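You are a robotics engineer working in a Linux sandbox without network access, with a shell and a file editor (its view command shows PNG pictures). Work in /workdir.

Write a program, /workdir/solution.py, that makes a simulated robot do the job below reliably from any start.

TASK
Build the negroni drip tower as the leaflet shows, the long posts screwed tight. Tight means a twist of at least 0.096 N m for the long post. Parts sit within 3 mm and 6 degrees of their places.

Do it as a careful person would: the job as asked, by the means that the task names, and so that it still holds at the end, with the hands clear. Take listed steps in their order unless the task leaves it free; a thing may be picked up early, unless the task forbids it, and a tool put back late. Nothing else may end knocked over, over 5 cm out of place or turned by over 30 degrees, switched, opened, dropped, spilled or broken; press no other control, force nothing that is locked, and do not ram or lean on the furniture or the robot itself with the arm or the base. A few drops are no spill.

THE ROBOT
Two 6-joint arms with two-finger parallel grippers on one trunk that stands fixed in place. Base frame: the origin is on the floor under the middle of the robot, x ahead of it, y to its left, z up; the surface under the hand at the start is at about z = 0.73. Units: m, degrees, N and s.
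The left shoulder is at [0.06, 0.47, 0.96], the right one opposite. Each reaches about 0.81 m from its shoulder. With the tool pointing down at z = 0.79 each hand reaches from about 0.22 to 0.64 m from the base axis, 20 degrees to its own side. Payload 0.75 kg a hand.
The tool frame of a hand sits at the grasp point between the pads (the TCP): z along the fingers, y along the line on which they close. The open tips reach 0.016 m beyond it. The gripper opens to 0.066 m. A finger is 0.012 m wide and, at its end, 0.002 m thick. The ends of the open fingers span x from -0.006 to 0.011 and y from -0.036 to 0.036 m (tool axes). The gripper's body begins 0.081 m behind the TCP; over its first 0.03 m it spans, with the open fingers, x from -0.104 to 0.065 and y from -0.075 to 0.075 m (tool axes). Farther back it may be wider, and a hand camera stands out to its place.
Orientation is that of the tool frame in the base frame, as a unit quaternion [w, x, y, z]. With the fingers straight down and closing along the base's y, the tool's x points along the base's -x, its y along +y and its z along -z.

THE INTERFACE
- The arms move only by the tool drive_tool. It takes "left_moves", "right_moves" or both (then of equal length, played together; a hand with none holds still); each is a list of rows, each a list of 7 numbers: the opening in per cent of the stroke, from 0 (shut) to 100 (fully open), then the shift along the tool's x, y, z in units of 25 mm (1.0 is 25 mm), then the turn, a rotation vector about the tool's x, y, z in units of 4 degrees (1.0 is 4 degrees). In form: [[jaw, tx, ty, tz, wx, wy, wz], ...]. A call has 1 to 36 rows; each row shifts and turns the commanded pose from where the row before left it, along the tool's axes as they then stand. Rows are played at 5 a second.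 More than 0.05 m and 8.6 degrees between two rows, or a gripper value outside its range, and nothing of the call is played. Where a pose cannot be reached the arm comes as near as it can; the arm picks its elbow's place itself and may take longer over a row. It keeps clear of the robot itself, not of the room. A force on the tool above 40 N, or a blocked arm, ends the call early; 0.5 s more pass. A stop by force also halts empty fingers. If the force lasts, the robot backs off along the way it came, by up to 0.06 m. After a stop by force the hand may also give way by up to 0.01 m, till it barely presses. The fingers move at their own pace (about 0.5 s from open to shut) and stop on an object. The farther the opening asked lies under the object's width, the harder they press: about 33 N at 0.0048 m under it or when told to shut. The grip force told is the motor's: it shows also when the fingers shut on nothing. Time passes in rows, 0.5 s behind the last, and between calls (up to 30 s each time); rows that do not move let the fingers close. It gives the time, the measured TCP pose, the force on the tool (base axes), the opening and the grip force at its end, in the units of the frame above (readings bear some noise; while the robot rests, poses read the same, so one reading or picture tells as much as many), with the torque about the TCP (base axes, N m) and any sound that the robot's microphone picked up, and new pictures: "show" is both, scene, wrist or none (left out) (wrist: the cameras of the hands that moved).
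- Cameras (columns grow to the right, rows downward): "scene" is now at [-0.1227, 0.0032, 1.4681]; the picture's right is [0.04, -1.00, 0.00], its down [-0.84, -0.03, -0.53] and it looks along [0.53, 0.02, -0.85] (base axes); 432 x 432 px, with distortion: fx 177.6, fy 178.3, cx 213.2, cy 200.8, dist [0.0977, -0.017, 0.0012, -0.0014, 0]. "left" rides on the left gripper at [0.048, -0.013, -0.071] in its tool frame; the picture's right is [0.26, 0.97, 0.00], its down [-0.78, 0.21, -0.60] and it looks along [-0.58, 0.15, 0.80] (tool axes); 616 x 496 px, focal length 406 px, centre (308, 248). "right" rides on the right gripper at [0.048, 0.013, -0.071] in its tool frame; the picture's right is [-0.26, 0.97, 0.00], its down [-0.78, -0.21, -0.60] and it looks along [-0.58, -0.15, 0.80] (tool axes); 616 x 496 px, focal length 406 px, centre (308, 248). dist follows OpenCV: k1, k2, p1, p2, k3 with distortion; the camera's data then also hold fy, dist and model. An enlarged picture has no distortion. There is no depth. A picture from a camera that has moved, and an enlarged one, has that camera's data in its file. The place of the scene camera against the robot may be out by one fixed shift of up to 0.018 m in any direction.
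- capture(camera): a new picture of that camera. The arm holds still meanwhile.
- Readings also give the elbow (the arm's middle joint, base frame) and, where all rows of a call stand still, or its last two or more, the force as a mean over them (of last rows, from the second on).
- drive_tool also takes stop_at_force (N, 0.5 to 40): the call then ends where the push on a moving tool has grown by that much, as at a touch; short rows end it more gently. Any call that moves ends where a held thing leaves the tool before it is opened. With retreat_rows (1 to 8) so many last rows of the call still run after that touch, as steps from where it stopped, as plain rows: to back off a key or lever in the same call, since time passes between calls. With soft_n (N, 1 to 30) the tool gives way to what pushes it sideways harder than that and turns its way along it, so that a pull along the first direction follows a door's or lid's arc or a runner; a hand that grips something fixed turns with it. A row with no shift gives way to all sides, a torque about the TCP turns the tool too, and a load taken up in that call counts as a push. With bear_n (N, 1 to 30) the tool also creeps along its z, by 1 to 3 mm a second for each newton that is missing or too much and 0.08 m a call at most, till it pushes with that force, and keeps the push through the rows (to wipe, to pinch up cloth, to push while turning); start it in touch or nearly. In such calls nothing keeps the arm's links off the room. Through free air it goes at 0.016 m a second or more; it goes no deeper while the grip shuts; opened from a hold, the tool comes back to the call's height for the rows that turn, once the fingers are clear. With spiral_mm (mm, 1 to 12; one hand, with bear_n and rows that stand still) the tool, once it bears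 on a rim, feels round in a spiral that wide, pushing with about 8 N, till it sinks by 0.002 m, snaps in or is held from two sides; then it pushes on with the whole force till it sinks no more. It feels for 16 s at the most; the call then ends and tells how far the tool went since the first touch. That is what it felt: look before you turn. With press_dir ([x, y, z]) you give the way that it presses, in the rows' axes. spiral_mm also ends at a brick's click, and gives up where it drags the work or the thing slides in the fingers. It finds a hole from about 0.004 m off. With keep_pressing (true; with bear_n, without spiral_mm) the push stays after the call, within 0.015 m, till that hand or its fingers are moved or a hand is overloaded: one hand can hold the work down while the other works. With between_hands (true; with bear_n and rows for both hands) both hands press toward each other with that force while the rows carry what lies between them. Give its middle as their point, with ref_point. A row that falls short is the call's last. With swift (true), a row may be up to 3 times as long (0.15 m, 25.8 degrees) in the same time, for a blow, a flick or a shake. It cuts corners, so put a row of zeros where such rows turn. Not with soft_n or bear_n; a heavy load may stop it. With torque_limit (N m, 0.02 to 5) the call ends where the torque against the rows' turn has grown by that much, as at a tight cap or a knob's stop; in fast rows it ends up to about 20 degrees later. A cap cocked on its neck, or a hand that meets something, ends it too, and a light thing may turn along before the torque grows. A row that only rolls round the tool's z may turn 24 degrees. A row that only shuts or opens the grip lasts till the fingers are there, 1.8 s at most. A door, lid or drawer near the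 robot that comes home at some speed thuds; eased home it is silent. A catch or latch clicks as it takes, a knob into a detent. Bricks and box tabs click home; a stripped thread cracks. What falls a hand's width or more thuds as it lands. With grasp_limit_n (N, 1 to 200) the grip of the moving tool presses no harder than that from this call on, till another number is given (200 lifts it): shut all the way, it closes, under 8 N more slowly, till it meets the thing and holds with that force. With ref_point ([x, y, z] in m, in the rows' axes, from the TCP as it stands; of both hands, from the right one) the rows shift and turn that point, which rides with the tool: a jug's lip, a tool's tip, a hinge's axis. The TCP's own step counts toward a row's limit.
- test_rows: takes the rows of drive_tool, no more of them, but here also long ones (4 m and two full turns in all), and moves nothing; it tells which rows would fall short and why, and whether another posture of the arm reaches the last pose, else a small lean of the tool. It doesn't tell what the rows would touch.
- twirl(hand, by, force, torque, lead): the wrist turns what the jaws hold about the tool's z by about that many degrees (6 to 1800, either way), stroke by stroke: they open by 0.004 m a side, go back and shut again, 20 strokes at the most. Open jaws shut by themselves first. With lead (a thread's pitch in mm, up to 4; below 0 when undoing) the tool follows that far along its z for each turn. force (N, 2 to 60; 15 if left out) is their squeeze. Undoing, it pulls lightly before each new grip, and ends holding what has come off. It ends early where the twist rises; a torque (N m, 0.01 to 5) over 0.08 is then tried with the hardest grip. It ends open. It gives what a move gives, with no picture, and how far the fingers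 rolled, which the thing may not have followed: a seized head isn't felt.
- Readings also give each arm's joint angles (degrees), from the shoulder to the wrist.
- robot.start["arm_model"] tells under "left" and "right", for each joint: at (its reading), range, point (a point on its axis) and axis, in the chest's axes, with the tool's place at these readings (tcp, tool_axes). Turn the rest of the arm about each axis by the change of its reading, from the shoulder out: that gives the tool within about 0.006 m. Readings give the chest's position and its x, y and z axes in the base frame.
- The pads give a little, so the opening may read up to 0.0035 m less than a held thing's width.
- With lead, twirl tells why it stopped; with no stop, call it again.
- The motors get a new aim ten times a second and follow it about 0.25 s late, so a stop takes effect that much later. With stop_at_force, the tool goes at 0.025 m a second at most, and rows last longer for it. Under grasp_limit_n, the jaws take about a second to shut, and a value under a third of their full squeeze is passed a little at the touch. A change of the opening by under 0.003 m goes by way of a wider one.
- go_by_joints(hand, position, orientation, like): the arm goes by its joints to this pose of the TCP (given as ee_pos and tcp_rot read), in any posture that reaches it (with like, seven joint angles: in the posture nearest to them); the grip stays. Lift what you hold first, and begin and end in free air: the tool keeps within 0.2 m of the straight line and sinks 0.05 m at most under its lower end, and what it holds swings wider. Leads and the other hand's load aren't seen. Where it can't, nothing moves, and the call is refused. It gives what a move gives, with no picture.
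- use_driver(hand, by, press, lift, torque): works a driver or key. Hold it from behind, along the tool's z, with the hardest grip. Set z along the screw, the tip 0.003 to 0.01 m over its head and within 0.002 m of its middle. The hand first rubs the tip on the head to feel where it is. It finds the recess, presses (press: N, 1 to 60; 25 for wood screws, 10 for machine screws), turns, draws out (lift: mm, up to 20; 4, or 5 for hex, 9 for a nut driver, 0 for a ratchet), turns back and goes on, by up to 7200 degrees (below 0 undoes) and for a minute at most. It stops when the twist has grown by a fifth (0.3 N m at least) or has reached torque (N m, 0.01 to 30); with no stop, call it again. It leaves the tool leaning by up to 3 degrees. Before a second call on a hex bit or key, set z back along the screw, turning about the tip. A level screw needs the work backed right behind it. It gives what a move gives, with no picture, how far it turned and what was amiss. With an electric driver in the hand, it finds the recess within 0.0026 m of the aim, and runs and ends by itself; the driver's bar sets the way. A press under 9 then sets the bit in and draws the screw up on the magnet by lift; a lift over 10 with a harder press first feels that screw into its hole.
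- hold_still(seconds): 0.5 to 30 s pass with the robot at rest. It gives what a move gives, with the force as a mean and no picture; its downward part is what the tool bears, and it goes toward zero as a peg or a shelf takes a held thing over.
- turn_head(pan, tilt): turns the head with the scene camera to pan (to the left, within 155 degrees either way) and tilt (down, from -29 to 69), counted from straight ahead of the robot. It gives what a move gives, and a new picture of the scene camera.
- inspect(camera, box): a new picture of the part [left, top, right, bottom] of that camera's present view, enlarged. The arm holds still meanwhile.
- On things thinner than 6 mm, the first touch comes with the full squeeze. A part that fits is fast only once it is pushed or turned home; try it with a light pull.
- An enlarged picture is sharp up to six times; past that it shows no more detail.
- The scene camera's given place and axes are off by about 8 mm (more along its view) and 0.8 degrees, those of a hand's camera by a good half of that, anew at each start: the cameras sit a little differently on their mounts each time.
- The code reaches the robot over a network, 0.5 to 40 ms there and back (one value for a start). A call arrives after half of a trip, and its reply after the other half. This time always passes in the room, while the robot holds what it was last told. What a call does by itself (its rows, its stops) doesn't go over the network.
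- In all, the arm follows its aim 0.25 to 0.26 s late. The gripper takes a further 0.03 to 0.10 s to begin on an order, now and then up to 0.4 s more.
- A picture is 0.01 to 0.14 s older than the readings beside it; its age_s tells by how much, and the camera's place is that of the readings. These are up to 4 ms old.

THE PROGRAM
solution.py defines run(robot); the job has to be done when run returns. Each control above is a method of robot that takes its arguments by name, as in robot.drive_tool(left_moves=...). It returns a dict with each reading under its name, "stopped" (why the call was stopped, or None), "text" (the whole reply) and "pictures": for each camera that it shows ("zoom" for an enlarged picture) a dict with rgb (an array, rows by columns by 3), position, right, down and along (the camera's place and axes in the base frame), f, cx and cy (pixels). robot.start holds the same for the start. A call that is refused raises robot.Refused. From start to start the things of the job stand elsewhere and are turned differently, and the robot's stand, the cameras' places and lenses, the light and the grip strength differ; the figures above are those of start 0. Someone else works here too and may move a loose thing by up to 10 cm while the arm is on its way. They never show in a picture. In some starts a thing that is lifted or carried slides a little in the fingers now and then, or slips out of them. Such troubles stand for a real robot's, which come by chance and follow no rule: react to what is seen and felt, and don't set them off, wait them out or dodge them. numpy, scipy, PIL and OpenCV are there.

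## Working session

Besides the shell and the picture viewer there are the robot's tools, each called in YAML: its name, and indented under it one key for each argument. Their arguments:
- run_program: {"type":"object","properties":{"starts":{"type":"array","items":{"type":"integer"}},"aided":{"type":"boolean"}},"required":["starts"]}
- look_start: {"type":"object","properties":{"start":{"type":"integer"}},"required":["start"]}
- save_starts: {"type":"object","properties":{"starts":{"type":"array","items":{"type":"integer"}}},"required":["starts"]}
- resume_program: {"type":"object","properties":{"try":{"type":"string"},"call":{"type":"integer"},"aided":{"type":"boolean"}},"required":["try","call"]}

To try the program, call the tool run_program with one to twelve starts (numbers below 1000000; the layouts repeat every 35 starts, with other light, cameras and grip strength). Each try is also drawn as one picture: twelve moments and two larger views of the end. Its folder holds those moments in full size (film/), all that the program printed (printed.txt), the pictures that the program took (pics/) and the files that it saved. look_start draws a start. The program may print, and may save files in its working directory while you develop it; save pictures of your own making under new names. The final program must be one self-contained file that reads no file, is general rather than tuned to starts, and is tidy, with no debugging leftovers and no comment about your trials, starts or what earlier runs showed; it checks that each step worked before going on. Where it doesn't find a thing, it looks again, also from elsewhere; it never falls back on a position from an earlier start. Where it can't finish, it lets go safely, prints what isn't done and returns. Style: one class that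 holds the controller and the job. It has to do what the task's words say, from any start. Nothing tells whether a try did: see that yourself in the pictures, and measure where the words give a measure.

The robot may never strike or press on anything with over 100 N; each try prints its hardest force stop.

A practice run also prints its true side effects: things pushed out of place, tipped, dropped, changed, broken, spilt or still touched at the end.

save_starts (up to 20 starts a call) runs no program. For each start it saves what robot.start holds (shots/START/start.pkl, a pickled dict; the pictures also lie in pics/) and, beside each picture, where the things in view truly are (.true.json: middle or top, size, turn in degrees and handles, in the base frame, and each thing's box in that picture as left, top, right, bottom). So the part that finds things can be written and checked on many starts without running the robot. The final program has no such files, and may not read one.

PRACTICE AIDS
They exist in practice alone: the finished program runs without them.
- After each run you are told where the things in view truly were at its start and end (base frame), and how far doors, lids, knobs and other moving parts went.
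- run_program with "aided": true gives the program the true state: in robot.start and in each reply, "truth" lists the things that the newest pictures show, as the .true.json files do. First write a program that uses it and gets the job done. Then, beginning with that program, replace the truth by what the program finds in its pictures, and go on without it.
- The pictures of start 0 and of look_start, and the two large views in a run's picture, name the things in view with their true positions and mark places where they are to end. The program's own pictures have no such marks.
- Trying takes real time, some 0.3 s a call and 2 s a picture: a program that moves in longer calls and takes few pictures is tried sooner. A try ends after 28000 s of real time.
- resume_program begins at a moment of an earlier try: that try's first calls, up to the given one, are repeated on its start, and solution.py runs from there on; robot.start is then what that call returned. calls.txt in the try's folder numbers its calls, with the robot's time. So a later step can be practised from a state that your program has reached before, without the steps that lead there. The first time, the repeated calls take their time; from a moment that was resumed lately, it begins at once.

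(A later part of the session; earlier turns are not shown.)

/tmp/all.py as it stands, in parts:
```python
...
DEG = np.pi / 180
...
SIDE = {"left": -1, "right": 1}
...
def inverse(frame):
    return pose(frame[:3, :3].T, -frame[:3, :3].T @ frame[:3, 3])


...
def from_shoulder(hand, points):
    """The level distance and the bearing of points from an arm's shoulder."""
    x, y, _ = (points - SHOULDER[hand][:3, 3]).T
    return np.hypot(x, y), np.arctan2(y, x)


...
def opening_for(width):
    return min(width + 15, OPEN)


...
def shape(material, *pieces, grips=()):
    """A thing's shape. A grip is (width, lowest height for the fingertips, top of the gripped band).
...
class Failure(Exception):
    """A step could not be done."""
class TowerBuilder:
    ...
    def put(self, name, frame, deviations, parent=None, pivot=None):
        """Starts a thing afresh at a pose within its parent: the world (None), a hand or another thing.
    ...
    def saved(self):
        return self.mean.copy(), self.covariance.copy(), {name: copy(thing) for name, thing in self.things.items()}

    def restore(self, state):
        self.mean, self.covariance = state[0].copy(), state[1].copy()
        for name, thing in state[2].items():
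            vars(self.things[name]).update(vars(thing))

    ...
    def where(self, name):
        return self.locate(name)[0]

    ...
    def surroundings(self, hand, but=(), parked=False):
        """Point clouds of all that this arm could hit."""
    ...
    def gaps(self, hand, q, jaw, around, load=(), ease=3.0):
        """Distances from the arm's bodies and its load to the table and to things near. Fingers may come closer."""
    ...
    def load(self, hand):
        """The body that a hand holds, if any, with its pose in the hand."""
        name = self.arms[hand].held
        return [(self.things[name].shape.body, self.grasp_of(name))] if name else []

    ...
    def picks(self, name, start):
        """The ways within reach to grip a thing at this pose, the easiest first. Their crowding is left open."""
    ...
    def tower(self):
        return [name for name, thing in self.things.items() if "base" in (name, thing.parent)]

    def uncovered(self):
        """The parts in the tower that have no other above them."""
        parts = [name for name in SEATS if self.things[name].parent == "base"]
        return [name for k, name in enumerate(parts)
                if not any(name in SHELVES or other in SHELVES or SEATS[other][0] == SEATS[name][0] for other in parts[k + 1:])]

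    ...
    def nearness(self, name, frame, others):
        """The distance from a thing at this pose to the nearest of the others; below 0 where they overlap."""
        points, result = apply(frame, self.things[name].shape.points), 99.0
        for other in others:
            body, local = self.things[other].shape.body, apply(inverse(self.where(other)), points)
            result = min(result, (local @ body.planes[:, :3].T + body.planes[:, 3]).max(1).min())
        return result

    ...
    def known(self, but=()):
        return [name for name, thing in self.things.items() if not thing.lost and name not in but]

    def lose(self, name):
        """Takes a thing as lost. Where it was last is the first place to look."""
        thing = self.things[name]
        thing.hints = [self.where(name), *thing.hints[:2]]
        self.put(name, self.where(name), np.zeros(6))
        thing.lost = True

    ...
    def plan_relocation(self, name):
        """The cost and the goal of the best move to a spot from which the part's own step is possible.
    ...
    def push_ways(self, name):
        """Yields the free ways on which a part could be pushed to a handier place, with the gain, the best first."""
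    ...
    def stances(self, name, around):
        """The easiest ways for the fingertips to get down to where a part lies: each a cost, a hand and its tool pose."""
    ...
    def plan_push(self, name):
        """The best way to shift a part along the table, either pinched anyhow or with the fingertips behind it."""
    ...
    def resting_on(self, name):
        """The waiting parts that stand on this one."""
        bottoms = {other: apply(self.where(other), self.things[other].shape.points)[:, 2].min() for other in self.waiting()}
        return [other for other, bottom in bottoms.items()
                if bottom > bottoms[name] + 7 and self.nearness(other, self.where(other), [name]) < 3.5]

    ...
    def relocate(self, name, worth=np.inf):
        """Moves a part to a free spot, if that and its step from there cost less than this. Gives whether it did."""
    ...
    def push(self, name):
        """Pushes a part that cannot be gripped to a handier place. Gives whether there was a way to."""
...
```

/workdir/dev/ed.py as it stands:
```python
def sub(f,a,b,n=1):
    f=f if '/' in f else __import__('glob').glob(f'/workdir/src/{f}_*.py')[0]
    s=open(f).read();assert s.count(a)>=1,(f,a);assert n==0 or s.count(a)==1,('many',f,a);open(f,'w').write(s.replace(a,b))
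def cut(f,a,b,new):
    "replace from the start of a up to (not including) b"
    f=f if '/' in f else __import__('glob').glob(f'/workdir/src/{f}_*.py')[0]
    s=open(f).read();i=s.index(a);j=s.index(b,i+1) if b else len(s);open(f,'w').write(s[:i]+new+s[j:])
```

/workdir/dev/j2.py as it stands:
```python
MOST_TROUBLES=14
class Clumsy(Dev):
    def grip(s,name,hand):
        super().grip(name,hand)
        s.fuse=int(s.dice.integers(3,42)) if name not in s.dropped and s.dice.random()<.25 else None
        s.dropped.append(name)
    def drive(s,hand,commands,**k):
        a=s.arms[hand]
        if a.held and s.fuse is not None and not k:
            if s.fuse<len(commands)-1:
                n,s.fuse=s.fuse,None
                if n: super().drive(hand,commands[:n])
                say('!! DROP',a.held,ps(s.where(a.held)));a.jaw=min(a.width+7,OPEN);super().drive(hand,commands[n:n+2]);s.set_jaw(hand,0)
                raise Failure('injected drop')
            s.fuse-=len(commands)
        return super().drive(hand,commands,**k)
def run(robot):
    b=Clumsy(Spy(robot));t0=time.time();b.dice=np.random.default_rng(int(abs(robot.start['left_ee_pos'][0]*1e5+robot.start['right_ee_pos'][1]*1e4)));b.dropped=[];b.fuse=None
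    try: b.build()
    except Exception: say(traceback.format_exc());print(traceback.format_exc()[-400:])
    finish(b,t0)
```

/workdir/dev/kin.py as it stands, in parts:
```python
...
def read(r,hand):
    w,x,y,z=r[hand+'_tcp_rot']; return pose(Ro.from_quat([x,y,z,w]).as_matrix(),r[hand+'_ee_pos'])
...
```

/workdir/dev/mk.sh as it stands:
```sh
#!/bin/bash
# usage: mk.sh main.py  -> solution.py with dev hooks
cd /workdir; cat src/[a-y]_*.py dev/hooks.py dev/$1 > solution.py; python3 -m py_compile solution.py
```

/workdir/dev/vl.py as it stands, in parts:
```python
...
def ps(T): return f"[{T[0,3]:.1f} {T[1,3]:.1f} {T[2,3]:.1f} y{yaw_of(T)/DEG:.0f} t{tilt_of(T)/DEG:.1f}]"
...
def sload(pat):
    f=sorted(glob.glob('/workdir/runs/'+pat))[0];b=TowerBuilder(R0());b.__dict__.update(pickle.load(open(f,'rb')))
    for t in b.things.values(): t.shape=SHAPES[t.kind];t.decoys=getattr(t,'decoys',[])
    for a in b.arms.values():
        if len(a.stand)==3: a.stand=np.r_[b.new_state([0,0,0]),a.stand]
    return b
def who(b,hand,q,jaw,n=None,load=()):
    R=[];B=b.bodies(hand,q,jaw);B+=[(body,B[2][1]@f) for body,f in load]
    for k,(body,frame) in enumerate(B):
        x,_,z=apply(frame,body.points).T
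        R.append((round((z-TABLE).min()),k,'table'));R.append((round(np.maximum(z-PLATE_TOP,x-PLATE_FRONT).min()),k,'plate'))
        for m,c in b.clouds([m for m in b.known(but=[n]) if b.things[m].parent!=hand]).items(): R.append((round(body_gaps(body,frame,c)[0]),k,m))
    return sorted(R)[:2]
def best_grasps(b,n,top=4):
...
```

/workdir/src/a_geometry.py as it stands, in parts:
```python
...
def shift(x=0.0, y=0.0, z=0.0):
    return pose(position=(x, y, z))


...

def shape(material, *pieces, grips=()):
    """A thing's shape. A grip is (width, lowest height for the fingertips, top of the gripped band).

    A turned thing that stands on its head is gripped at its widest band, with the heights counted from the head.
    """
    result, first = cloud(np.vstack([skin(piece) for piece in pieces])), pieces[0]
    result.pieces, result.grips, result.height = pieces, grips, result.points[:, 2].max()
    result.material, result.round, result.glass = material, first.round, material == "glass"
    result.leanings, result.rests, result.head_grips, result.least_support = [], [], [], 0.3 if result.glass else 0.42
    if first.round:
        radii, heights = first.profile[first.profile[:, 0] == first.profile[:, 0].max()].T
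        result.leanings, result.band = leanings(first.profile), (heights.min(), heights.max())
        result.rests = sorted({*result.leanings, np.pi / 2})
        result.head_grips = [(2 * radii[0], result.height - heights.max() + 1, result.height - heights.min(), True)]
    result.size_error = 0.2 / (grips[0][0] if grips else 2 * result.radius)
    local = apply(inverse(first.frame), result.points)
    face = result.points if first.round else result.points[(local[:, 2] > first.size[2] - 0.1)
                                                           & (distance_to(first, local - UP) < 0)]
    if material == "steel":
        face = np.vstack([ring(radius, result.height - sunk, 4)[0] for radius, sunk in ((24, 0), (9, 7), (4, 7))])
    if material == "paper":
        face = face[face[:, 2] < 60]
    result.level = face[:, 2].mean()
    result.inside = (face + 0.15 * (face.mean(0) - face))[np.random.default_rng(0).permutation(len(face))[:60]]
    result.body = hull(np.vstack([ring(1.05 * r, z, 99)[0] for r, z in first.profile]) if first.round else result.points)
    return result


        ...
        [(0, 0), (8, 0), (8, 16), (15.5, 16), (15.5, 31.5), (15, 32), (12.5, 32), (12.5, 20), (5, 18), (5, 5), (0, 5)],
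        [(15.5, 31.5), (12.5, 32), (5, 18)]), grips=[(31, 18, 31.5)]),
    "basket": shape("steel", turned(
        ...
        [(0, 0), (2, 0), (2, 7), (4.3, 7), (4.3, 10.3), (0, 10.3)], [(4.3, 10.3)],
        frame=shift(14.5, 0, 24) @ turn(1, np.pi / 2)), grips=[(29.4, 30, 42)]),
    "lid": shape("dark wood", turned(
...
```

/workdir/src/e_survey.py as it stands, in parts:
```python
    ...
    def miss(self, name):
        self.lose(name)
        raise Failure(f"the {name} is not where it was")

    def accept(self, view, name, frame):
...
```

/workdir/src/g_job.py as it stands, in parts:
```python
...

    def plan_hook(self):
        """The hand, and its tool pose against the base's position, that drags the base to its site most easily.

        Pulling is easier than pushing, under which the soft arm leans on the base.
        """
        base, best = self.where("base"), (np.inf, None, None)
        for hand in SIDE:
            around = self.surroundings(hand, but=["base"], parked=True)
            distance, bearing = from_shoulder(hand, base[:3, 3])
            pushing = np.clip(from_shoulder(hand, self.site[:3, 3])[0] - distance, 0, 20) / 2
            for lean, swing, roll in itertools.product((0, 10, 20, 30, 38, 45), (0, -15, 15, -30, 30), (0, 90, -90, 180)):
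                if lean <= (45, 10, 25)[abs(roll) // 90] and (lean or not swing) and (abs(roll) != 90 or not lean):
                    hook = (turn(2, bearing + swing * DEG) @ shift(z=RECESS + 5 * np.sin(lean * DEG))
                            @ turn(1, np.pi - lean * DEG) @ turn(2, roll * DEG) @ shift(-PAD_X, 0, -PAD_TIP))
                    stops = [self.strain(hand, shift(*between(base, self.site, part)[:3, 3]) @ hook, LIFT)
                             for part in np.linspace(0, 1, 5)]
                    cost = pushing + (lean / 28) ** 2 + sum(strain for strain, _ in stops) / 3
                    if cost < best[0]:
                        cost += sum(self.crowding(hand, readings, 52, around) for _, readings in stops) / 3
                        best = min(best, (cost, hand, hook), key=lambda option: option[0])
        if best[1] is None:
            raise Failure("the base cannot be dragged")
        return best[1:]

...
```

```bash
cd /workdir && cat > /tmp/t.py <<'EOF'
exec(open('/workdir/dev/vl.py').read())
b=sload('041_start57/st/0637_push.pkl');n=[n for n in ('finial 1','finial 2') if b.where(n)[0,3]>600][0]
for m in b.known(): print(m,ps(b.where(m)),b.things[m].parent,'%.0f'%b.nearness(n,b.where(n),[m]))
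print([from_shoulder(h,b.where(n)[:3,3])[0] for h in SIDE])
best_grasps(b,n)
t=time.process_time();W=list(b.push_ways(n));print(len(W),[(round(g,1),np.round(w)) for g,w in W[:8]])
around={hand: b.surroundings(hand, but=[n], parked=True) for hand in SIDE}
S=b.stances(n,around);print(len(S),time.process_time()-t)
EOF
OMP_NUM_THREADS=1 python3 /tmp/t.py | cut -c1-330; grep -n "^!!" runs/041_start57/log.txt | cut -c1-150 | head; ls runs/041_start57/ runs/041_start57/film
```

```text
base [365.1 85.9 729.7 y175 t0.1] None 99
leaflet [708.8 -159.5 730.6 y-88 t0.3] None 11
rack [659.0 320.8 730.1 y-102 t0.6] None 99
shelf rest [393.0 375.9 730.0 y74 t0.1] None 99
long block [566.3 -189.6 729.6 y-87 t0.6] None 99
small block [459.0 -327.3 730.0 y1 t0.4] None 99
long post 1 [431.1 80.6 743.9 y175 t0.2] base 99
long post 2 [299.2 91.3 743.7 y175 t0.2] base 99
flask [364.8 85.5 749.8 y115 t0.2] base 99
funnel [365.0 86.1 799.7 y85 t0.1] base 99
dark shelf [365.0 85.6 867.7 y-5 t0.3] base 99
chamber [364.8 85.5 856.8 y-50 t0.3] base 99
basket [365.0 86.4 886.8 y85 t0.3] base 99
spreader [365.1 85.3 917.7 y-20 t0.4] base 99
short post 1 [430.8 80.4 877.7 y-110 t0.1] base 99
short post 2 [299.3 91.1 877.7 y-125 t0.1] base 99
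pale shelf [365.6 85.8 953.8 y-5 t0.2] base 99
finial 1 [681.2 59.4 739.8 y76 t92.9] None -9
finial 2 [363.3 -4.6 730.0 y0 t0.0] None 99
valve [423.0 -294.7 737.8 y-2 t5.2] None 99
reservoir [428.3 -407.3 730.0 y0 t0.1] None 99
lid [320.8 -279.3 730.1 y-0 t0.2] None 99
[np.float64(744.643773982601), np.float64(816.1912788265173)]
   -2.2 left (40, 0, 7.0, 0, False) [ 30.  70.  47.  50.  16. -56.] [ 5. 40. 30.] 33 [(2, 0, 'table'), (2, 1, 'table')]
   -1.7 left (37, 0, 7.0, 0, False) [ 30.  70.  49.  68.  13. -75.] [ 4. 37. 30.] 33 [(2, 0, 'table'), (2, 1, 'table')]
   -2.6 left (37, 0, 3.5, 0, False) [ 30.  71.  47.  64.  14. -71.] [ 4. 37. 30.] 33 [(3, 0, 'table'), (3, 1, 'table')]
   -2.9 left (46, 0, 7.0, 0, False) [ 32.  71.  42.  13.  20. -25.] [ 3. 39. 35.] 33 [(0, 0, 'table'), (5, 1, 'table')]
44 [(np.float64(9.5), array([-95.,  55.,   0.])), (np.float64(9.3), array([-78.,  78.,   0.])), (np.float64(9.2), array([-106.,   28.,    0.])), (np.float64(8.7), array([-55.,  95.,   0.])), (np.float64(8.4), array([-110.,    0.,    0.])), (np.float64(7.4), array([-61.,  35.,   0.])), (np.float64(7.3), array([-49.,  49.,   0.]))
0 0.4064609859999999
393:!! DROP dark shelf [348.4 384.7 780.7 y70 t0.2]
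394:!! call 329 install['dark shelf'] Failure injected drop ['install', 'place', 'hover', 'carry_low', 'travel', 'follow', 'follow', 'drive']
466:!! DROP chamber [416.2 -204.2 762.4 y5 t2.0]
467:!! call 383 install['chamber'] Failure injected drop ['install', 'place', 'hover', 'carry_low', 'travel', 'follow', 'follow', 'drive']
789:!! DROP finial 1 [628.9 115.3 805.1 y1 t1.1]
790:!! call 613 install['finial 1'] Failure injected drop ['install', 'place', 'hover', 'travel', 'follow', 'follow', 'drive']
819:!! call 637 install['finial 1'] Failure there is no way to bring the finial 1 to its place ['install']
853:!! call 665 install['finial 1'] Failure there is no way to bring the finial 1 to its place ['install']
882:!! call 689 install['finial 1'] Failure there is no way to bring the finial 1 to its place ['install']
909:!! call 713 install['finial 1'] Failure there is no way to bring the finial 1 to its place ['install']
runs/041_start57/:
calls.txt
film
film.png
log.txt
pics
printed.txt
solution.py
st
tower.png
vw

runs/041_start57/film:
00_0s.png
01_99s.png
02_174s.png
03_290s.png
04_450s.png
05_694s.png
06_1106s.png
07_1385s.png
08_1655s.png
09_1907s.png
10_2138s.png
11_2315s.png
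```

```bash
cd /workdir && python3 - <<'EOF'
import pickle
s=pickle.load(open('shots/0/start.pkl','rb'))
for j in s['arm_model']['left']['joints'] if isinstance(s['arm_model']['left'],dict) and 'joints' in s['arm_model']['left'] else [s['arm_model']['left']]: print(j)
EOF
```

```text
{'at': [40.21, 5.71, 0.0, 82.86, 0.01, 92.33, 40.02], 'range': [[-175.0, 175.0], [-104.0, 70.0], [0.0, 0.0], [2.0, 178.0], [-175.0, 175.0], [-105.0, 126.0], [-175.0, 175.0]], 'point': [[0.06, 0.47, -0.048], [0.06, 0.47, 0.0], [0.06, 0.47, 0.0], [0.128, 0.4125, 0.2926], [0.2807, 0.2834, 0.2976], [0.3571, 0.2189, 0.3001], [0.3558, 0.2199, 0.1953]], 'axis': [[0.0, 0.0, -1.0], [0.6456, 0.7637, 0.0], [0.0, 0.0, 0.0], [0.6456, 0.7637, 0.0], [-0.7635, 0.6454, -0.025], [0.6456, 0.7637, -0.0002], [0.0122, -0.0101, 0.9999]], 'slides': [False, False, False, False, False, False, False], 'tcp': [0.3547, 0.2209, 0.1004], 'tool_axes': [[-0.9999, 0.0024, 0.0114], [0.0025, 0.9999, 0.01], [-0.0114, 0.0101, -0.9999]]}
```

```bash
cd /workdir && cat > /tmp/t.py <<'EOF'
exec(open('/workdir/dev/vl.py').read())
b=sload('041_start62/st/0322_push.pkl');n='funnel'
for m in b.known():
    g=b.nearness(n,b.where(n),[m])
    if g<60 or m==n: print(m,ps(b.where(m)),b.things[m].parent,'%.0f'%g)
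print(ps(inverse(b.where('base'))@b.where(n)),[from_shoulder(h,b.where(n)[:3,3])[0] for h in SIDE])
t=time.process_time();W=list(b.push_ways(n));print(len(W),[(round(g,1),np.round(w)) for g,w in W[:8]])
around={hand: b.surroundings(hand, but=[n], parked=True) for hand in SIDE}
S=b.stances(n,around);print(len(S),time.process_time()-t)
P=b.picks(n,b.where(n));print(len(P));R=[]
for p in P:
    G=[b.gaps(p.hand,q,opening_for(p.width),around[p.hand]).min() for q in p.readings];R.append((min(G),p.key,p.readings[int(np.argmin(G))],p))
for r in sorted(R,key=lambda r:-r[0])[:5]: print(round(r[0],1),r[1],np.round(r[2]/DEG),who(b,r[3].hand,r[2],opening_for(r[3].width),n))
EOF
OMP_NUM_THREADS=1 python3 /tmp/t.py | cut -c1-330; python3 -c "
import cv2;im=cv2.imread('/workdir/runs/041_start62/tower.png');print(im.shape);cv2.imwrite('/tmp/b1.png',im)"
```

```text
base [363.4 58.8 729.7 y22 t0.1] None -1
long post 1 [302.1 34.0 743.8 y22 t0.0] base 7
flask [363.4 58.8 749.7 y112 t0.1] base -2
funnel [321.6 60.6 787.3 y180 t179.1] None -7
finial 1 [286.5 121.8 730.0 y-0 t0.0] None 46
[-38.1 17.3 57.5 y158 t179.1] [np.float64(485.83028092814294), np.float64(591.5771304861404)]
10 [(np.float64(38.1), array([  0., 110.,   0.])), (np.float64(37.4), array([ 28., 106.,   0.])), (np.float64(31.9), array([ 0., 70.,  0.])), (np.float64(29.0), array([18., 68.,  0.])), (np.float64(20.3), array([-17.,  30.,   0.])), (np.float64(20.2), array([-9., 34.,  0.])), (np.float64(19.3), array([-25.,  25.,   0.])), (np.fl
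1 1.515554413
4142
-2.1 ('left', np.float64(31.0), (-28, 0, np.float64(2.5), 0, True)) [  49.   54.   51.   18.   93. -139.] [(-2, 4, 'long post 2'), (1, 2, 'long post 2')]
-2.1 ('left', np.float64(31.0), (-43, 0, np.float64(6.0), 0, True)) [  67.   26.  119. -104.   18.  128.] [(-5, 0, 'long post 1'), (8, 1, 'flask')]
-2.5 ('left', np.float64(31.0), (37, 0, np.float64(6.0), 0, True)) [ 51.  31. 116.  92.  16.  62.] [(-5, 0, 'flask'), (6, 0, 'base')]
-2.5 ('left', np.float64(31.0), (40, 0, np.float64(6.0), 0, True)) [ 50.  32. 118. 104.  19.  50.] [(-5, 0, 'flask'), (6, 0, 'base')]
-2.5 ('left', np.float64(31.0), (43, 0, np.float64(6.0), 0, True)) [ 49.  33. 119. 113.  22.  40.] [(-6, 0, 'flask'), (6, 0, 'base')]
(432, 432, 3)
```

View /workdir/runs/041_start62/tower.png

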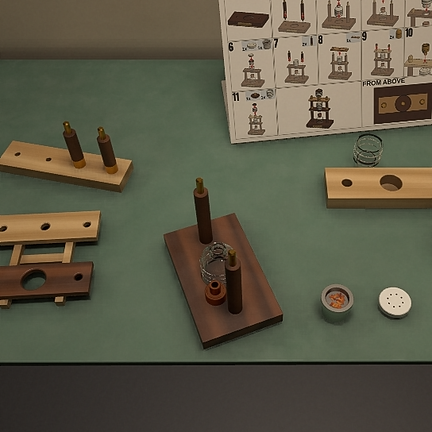

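```bash
cd /workdir && cp -r src /tmp/src_v11 && cat > /tmp/e.py <<'EOF'
exec(open('/workdir/dev/ed.py').read())
cut('a','''def shape(material''','''    result, first = cloud''','''def shape(material, *pieces, grips=(), stem=None):
    """A thing's shape. A grip is (width, lowest height for the fingertips, top of the gripped band).

    A turned thing that stands on its head is gripped at its widest band or its stem, with the heights counted from the head.
    """
''')
sub('a','''result.height - heights.min(), True)]
''','''result.height - heights.min(), True)]
        result.head_grips += [(*stem, True)] if stem else []
''')
sub('a','''grips=[(31, 18, 31.5)]),''','''grips=[(31, 18, 31.5)], stem=(16, 19, 32)),''')
sub('a''' ,'''grips=[(29.4, 30, 42)]),''','''grips=[(29.4, 30, 42)], stem=(13, 26, 37)),''')
EOF
python3 /tmp/e.py; cat > /tmp/t.py <<'EOF'
exec(open('/workdir/dev/vl.py').read())
b=sload('041_start62/st/0322_push.pkl');n='funnel'
around={hand: b.surroundings(hand, but=[n], parked=True) for hand in SIDE};t=time.process_time()
P=b.picks(n,b.where(n));print(len(P));R=[]
for p in P:
    if p.width>20: continue
    G=[b.gaps(p.hand,q,opening_for(p.width),around[p.hand]).min() for q in p.readings];R.append((min(G),p.key,p.readings[int(np.argmin(G))],p))
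for r in sorted(R,key=lambda r:-r[0])[:5]: print(round(r[0],1),r[1],np.round(r[2]/DEG),who(b,r[3].hand,r[2],opening_for(r[3].width),n))
t=time.process_time();c,g=b.plan_relocation(n);print(c,g and ps(g.frames[0]),time.process_time()-t)
EOF
OMP_NUM_THREADS=1 python3 /tmp/t.py | cut -c1-330
```

```text
7163
1.3 ('left', 16, (-28, 0, 4.5, 0, True)) [  52.   55.   58.   16.   88. -145.] [(-2, 1, 'long post 1'), (-1, 0, 'flask')]
1.0 ('left', 16, (-31, 0, 4.5, 0, True)) [  51.   57.   54.   18.   92. -145.] [(-2, 0, 'flask'), (0, 1, 'long post 1')]
0.2 ('left', 16, (-43, 0, 4.5, 0, True)) [  67.   29.  119. -112.   19.  136.] [(-3, 0, 'long post 1'), (1, 1, 'flask')]
0.0 ('left', 16, (40, 0, 4.5, 0, True)) [ 52.  28. 120. 115.  13.  48.] [(-3, 0, 'flask'), (5, 1, 'long post 1')]
-0.1 ('left', 16, (-30, 0, 0, 0, True)) [  52.   56.   56.   17.   90. -145.] [(-3, 0, 'flask'), (-2, 1, 'long post 1')]
inf None 111.601270029
```

```bash
cd /workdir && cp /tmp/src_v11/a_geometry.py src/ && cat > /tmp/t.py <<'EOF'
exec(open('/workdir/dev/vl.py').read())
b=sload('041_start62/st/0322_push.pkl');n='funnel'
b.put('flask',b.where('flask'),np.zeros(6));print(b.resting_on('flask'))
t=time.process_time();c,g=b.plan_relocation('flask');print(c,g and ps(g.frames[0]),time.process_time()-t,flush=True)
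b.put('flask',g.frames[0] if g else shift(400,300,730),np.zeros(6))
t=time.process_time();c,g=b.plan_relocation(n);print(c,g and ps(g.frames[0]),time.process_time()-t)
t=time.process_time();p=b.plan_push(n);print(p,time.process_time()-t)
EOF
OMP_NUM_THREADS=1 python3 /tmp/t.py | cut -c1-330
```

```text
[]
6.729768167000477 [419.9 -220.0 730.0 y0 t0.0] 1.024403073
28.870555495289096 [420.0 612.0 745.3 y90 t90.0] 170.79936653
namespace(cost=np.float64(-23.715349127459078), hand='left', jaw=42, tool=array([[ -0.19,  -0.98,  -0.11, 323.94],
       [ -0.85,   0.22,  -0.49,  71.13],
       [  0.5 ,   0.  ,  -0.87, 773.66],
       [  0.  ,   0.  ,   0.  ,   1.  ]]), way=array([  0., 110.,   0.]), pinch=True) 1.7869068470000116
```

```bash
cd /workdir && cat > /tmp/e.py <<'EOF'
exec(open('/workdir/dev/ed.py').read())
sub('g','''    def plan_hook(self):''','''    def dig_out(self, name):
        """Takes a top part off the tower again where a stray one is wedged beside it, and moves the stray one away."""
        for other in self.uncovered():
            if self.things[other].kind != "long post" and self.nearness(name, self.where(name), [other]) < 20:
                state = self.saved()
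                self.put(other, self.where(other), [0.3 * DEG, 0.3 * DEG, 0, 0.5, 0.5, 0.3])
                if self.relocate(other):
                    return self.push(name) or self.relocate(name)
                self.restore(state)
        return False

    def plan_hook(self):''')
sub('g','''                break
        self.lose(name)
        raise Failure(f"there is no way''','''                break
        self.dig_out(name)
        self.lose(name)
        raise Failure(f"there is no way''')
EOF
python3 /tmp/e.py; sed -i 's/for _n in .survey work withdraw relocate push drag install screw_in put_down scan./for _n in "survey work withdraw relocate push drag install screw_in put_down scan dig_out"/' dev/hooks.py; grep -n "dig_out" dev/hooks.py | cut -c1-150; cat dev/lint.py | head -20; python3 dev/lint.py; dev/mk.sh j2.py; cp -r src /tmp/src_v12
```

```text
111:for _n in "survey work withdraw relocate push drag install screw_in put_down scan dig_out".split(): traced(_n,True)
import ast,sys,glob,builtins,re
src=''.join(open(f).read() for f in sorted(glob.glob('/workdir/src/[a-z]_*.py')));T=ast.parse(src)
stored={n.id for n in ast.walk(T) if isinstance(n,ast.Name) and isinstance(n.ctx,ast.Store)}|{n.name for n in ast.walk(T) if isinstance(n,(ast.FunctionDef,ast.ClassDef))}|{n.arg for n in ast.walk(T) if isinstance(n,ast.arg)}|{(a.asname or a.name) for n in ast.walk(T) if isinstance(n,(ast.Import,ast.ImportFrom)) for a in n.names}|{n.name for n in ast.walk(T) if isinstance(n,ast.ExceptHandler)}
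loaded={n.id for n in ast.walk(T) if isinstance(n,ast.Name) and isinstance(n.ctx,ast.Load)}
print('undefined',loaded-stored-set(dir(builtins)))
attrs={n.attr for n in ast.walk(T) if isinstance(n,ast.Attribute) and isinstance(n.ctx,ast.Load)}
C=[n for n in T.body if isinstance(n,ast.ClassDef)][-1];M={n.name for n in C.body if isinstance(n,ast.FunctionDef)}
selfs=lambda ctx:{n.attr for n in ast.walk(T) if isinstance(n,ast.Attribute) and isinstance(n.value,ast.Name) and n.value.id=='self' and isinstance(n.ctx,ctx)}
print('no attr',selfs(ast.Load)-M-selfs(ast.Store),'unused methods',M-attrs-{'__init__'})
top={n.name for n in T.body if isinstance(n,ast.FunctionDef)}|{x.id for n in T.body if isinstance(n,ast.Assign) for x in ast.walk(n) if isinstance(x,ast.Name) and isinstance(x.ctx,ast.Store)}
print('unused top',top-loaded-{'run'},'lines',src.count('\n'),'long',sum(len(l)>130 for l in src.split('\n')))
undefined set()
no attr set() unused methods set()
unused top set() lines 2395 long 0
```

```bash
cd /workdir && dev/mk.sh j1.py && tail -8 solution.py && df -h /workdir | tail -1 && du -sh runs
```

```text
                y=wrap((t['yaw']-B[0]['yaw']-90*(t['kind']=='valve'))*DEG,np.pi)/DEG if t['kind'] in('valve',*SHELVES) else 0
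                if norm(e)>1.6 or t['tilt']>1 or abs(y)>1.5: out.append(f"{t['kind']}{np.round(e).astype(int)} t{t['tilt']} y{y:.0f}"+'(old)'*(t['n']<b.robot.n-2))
        say('OFF',out)
def run(robot):
    b=Dev(Spy(robot));t0=time.time()
    try: b.build()
    except Exception: say(traceback.format_exc());print(traceback.format_exc()[-400:])
    finish(b,t0)
/dev/vda        252G   12G   70G  15% /
9.7G	runs
```

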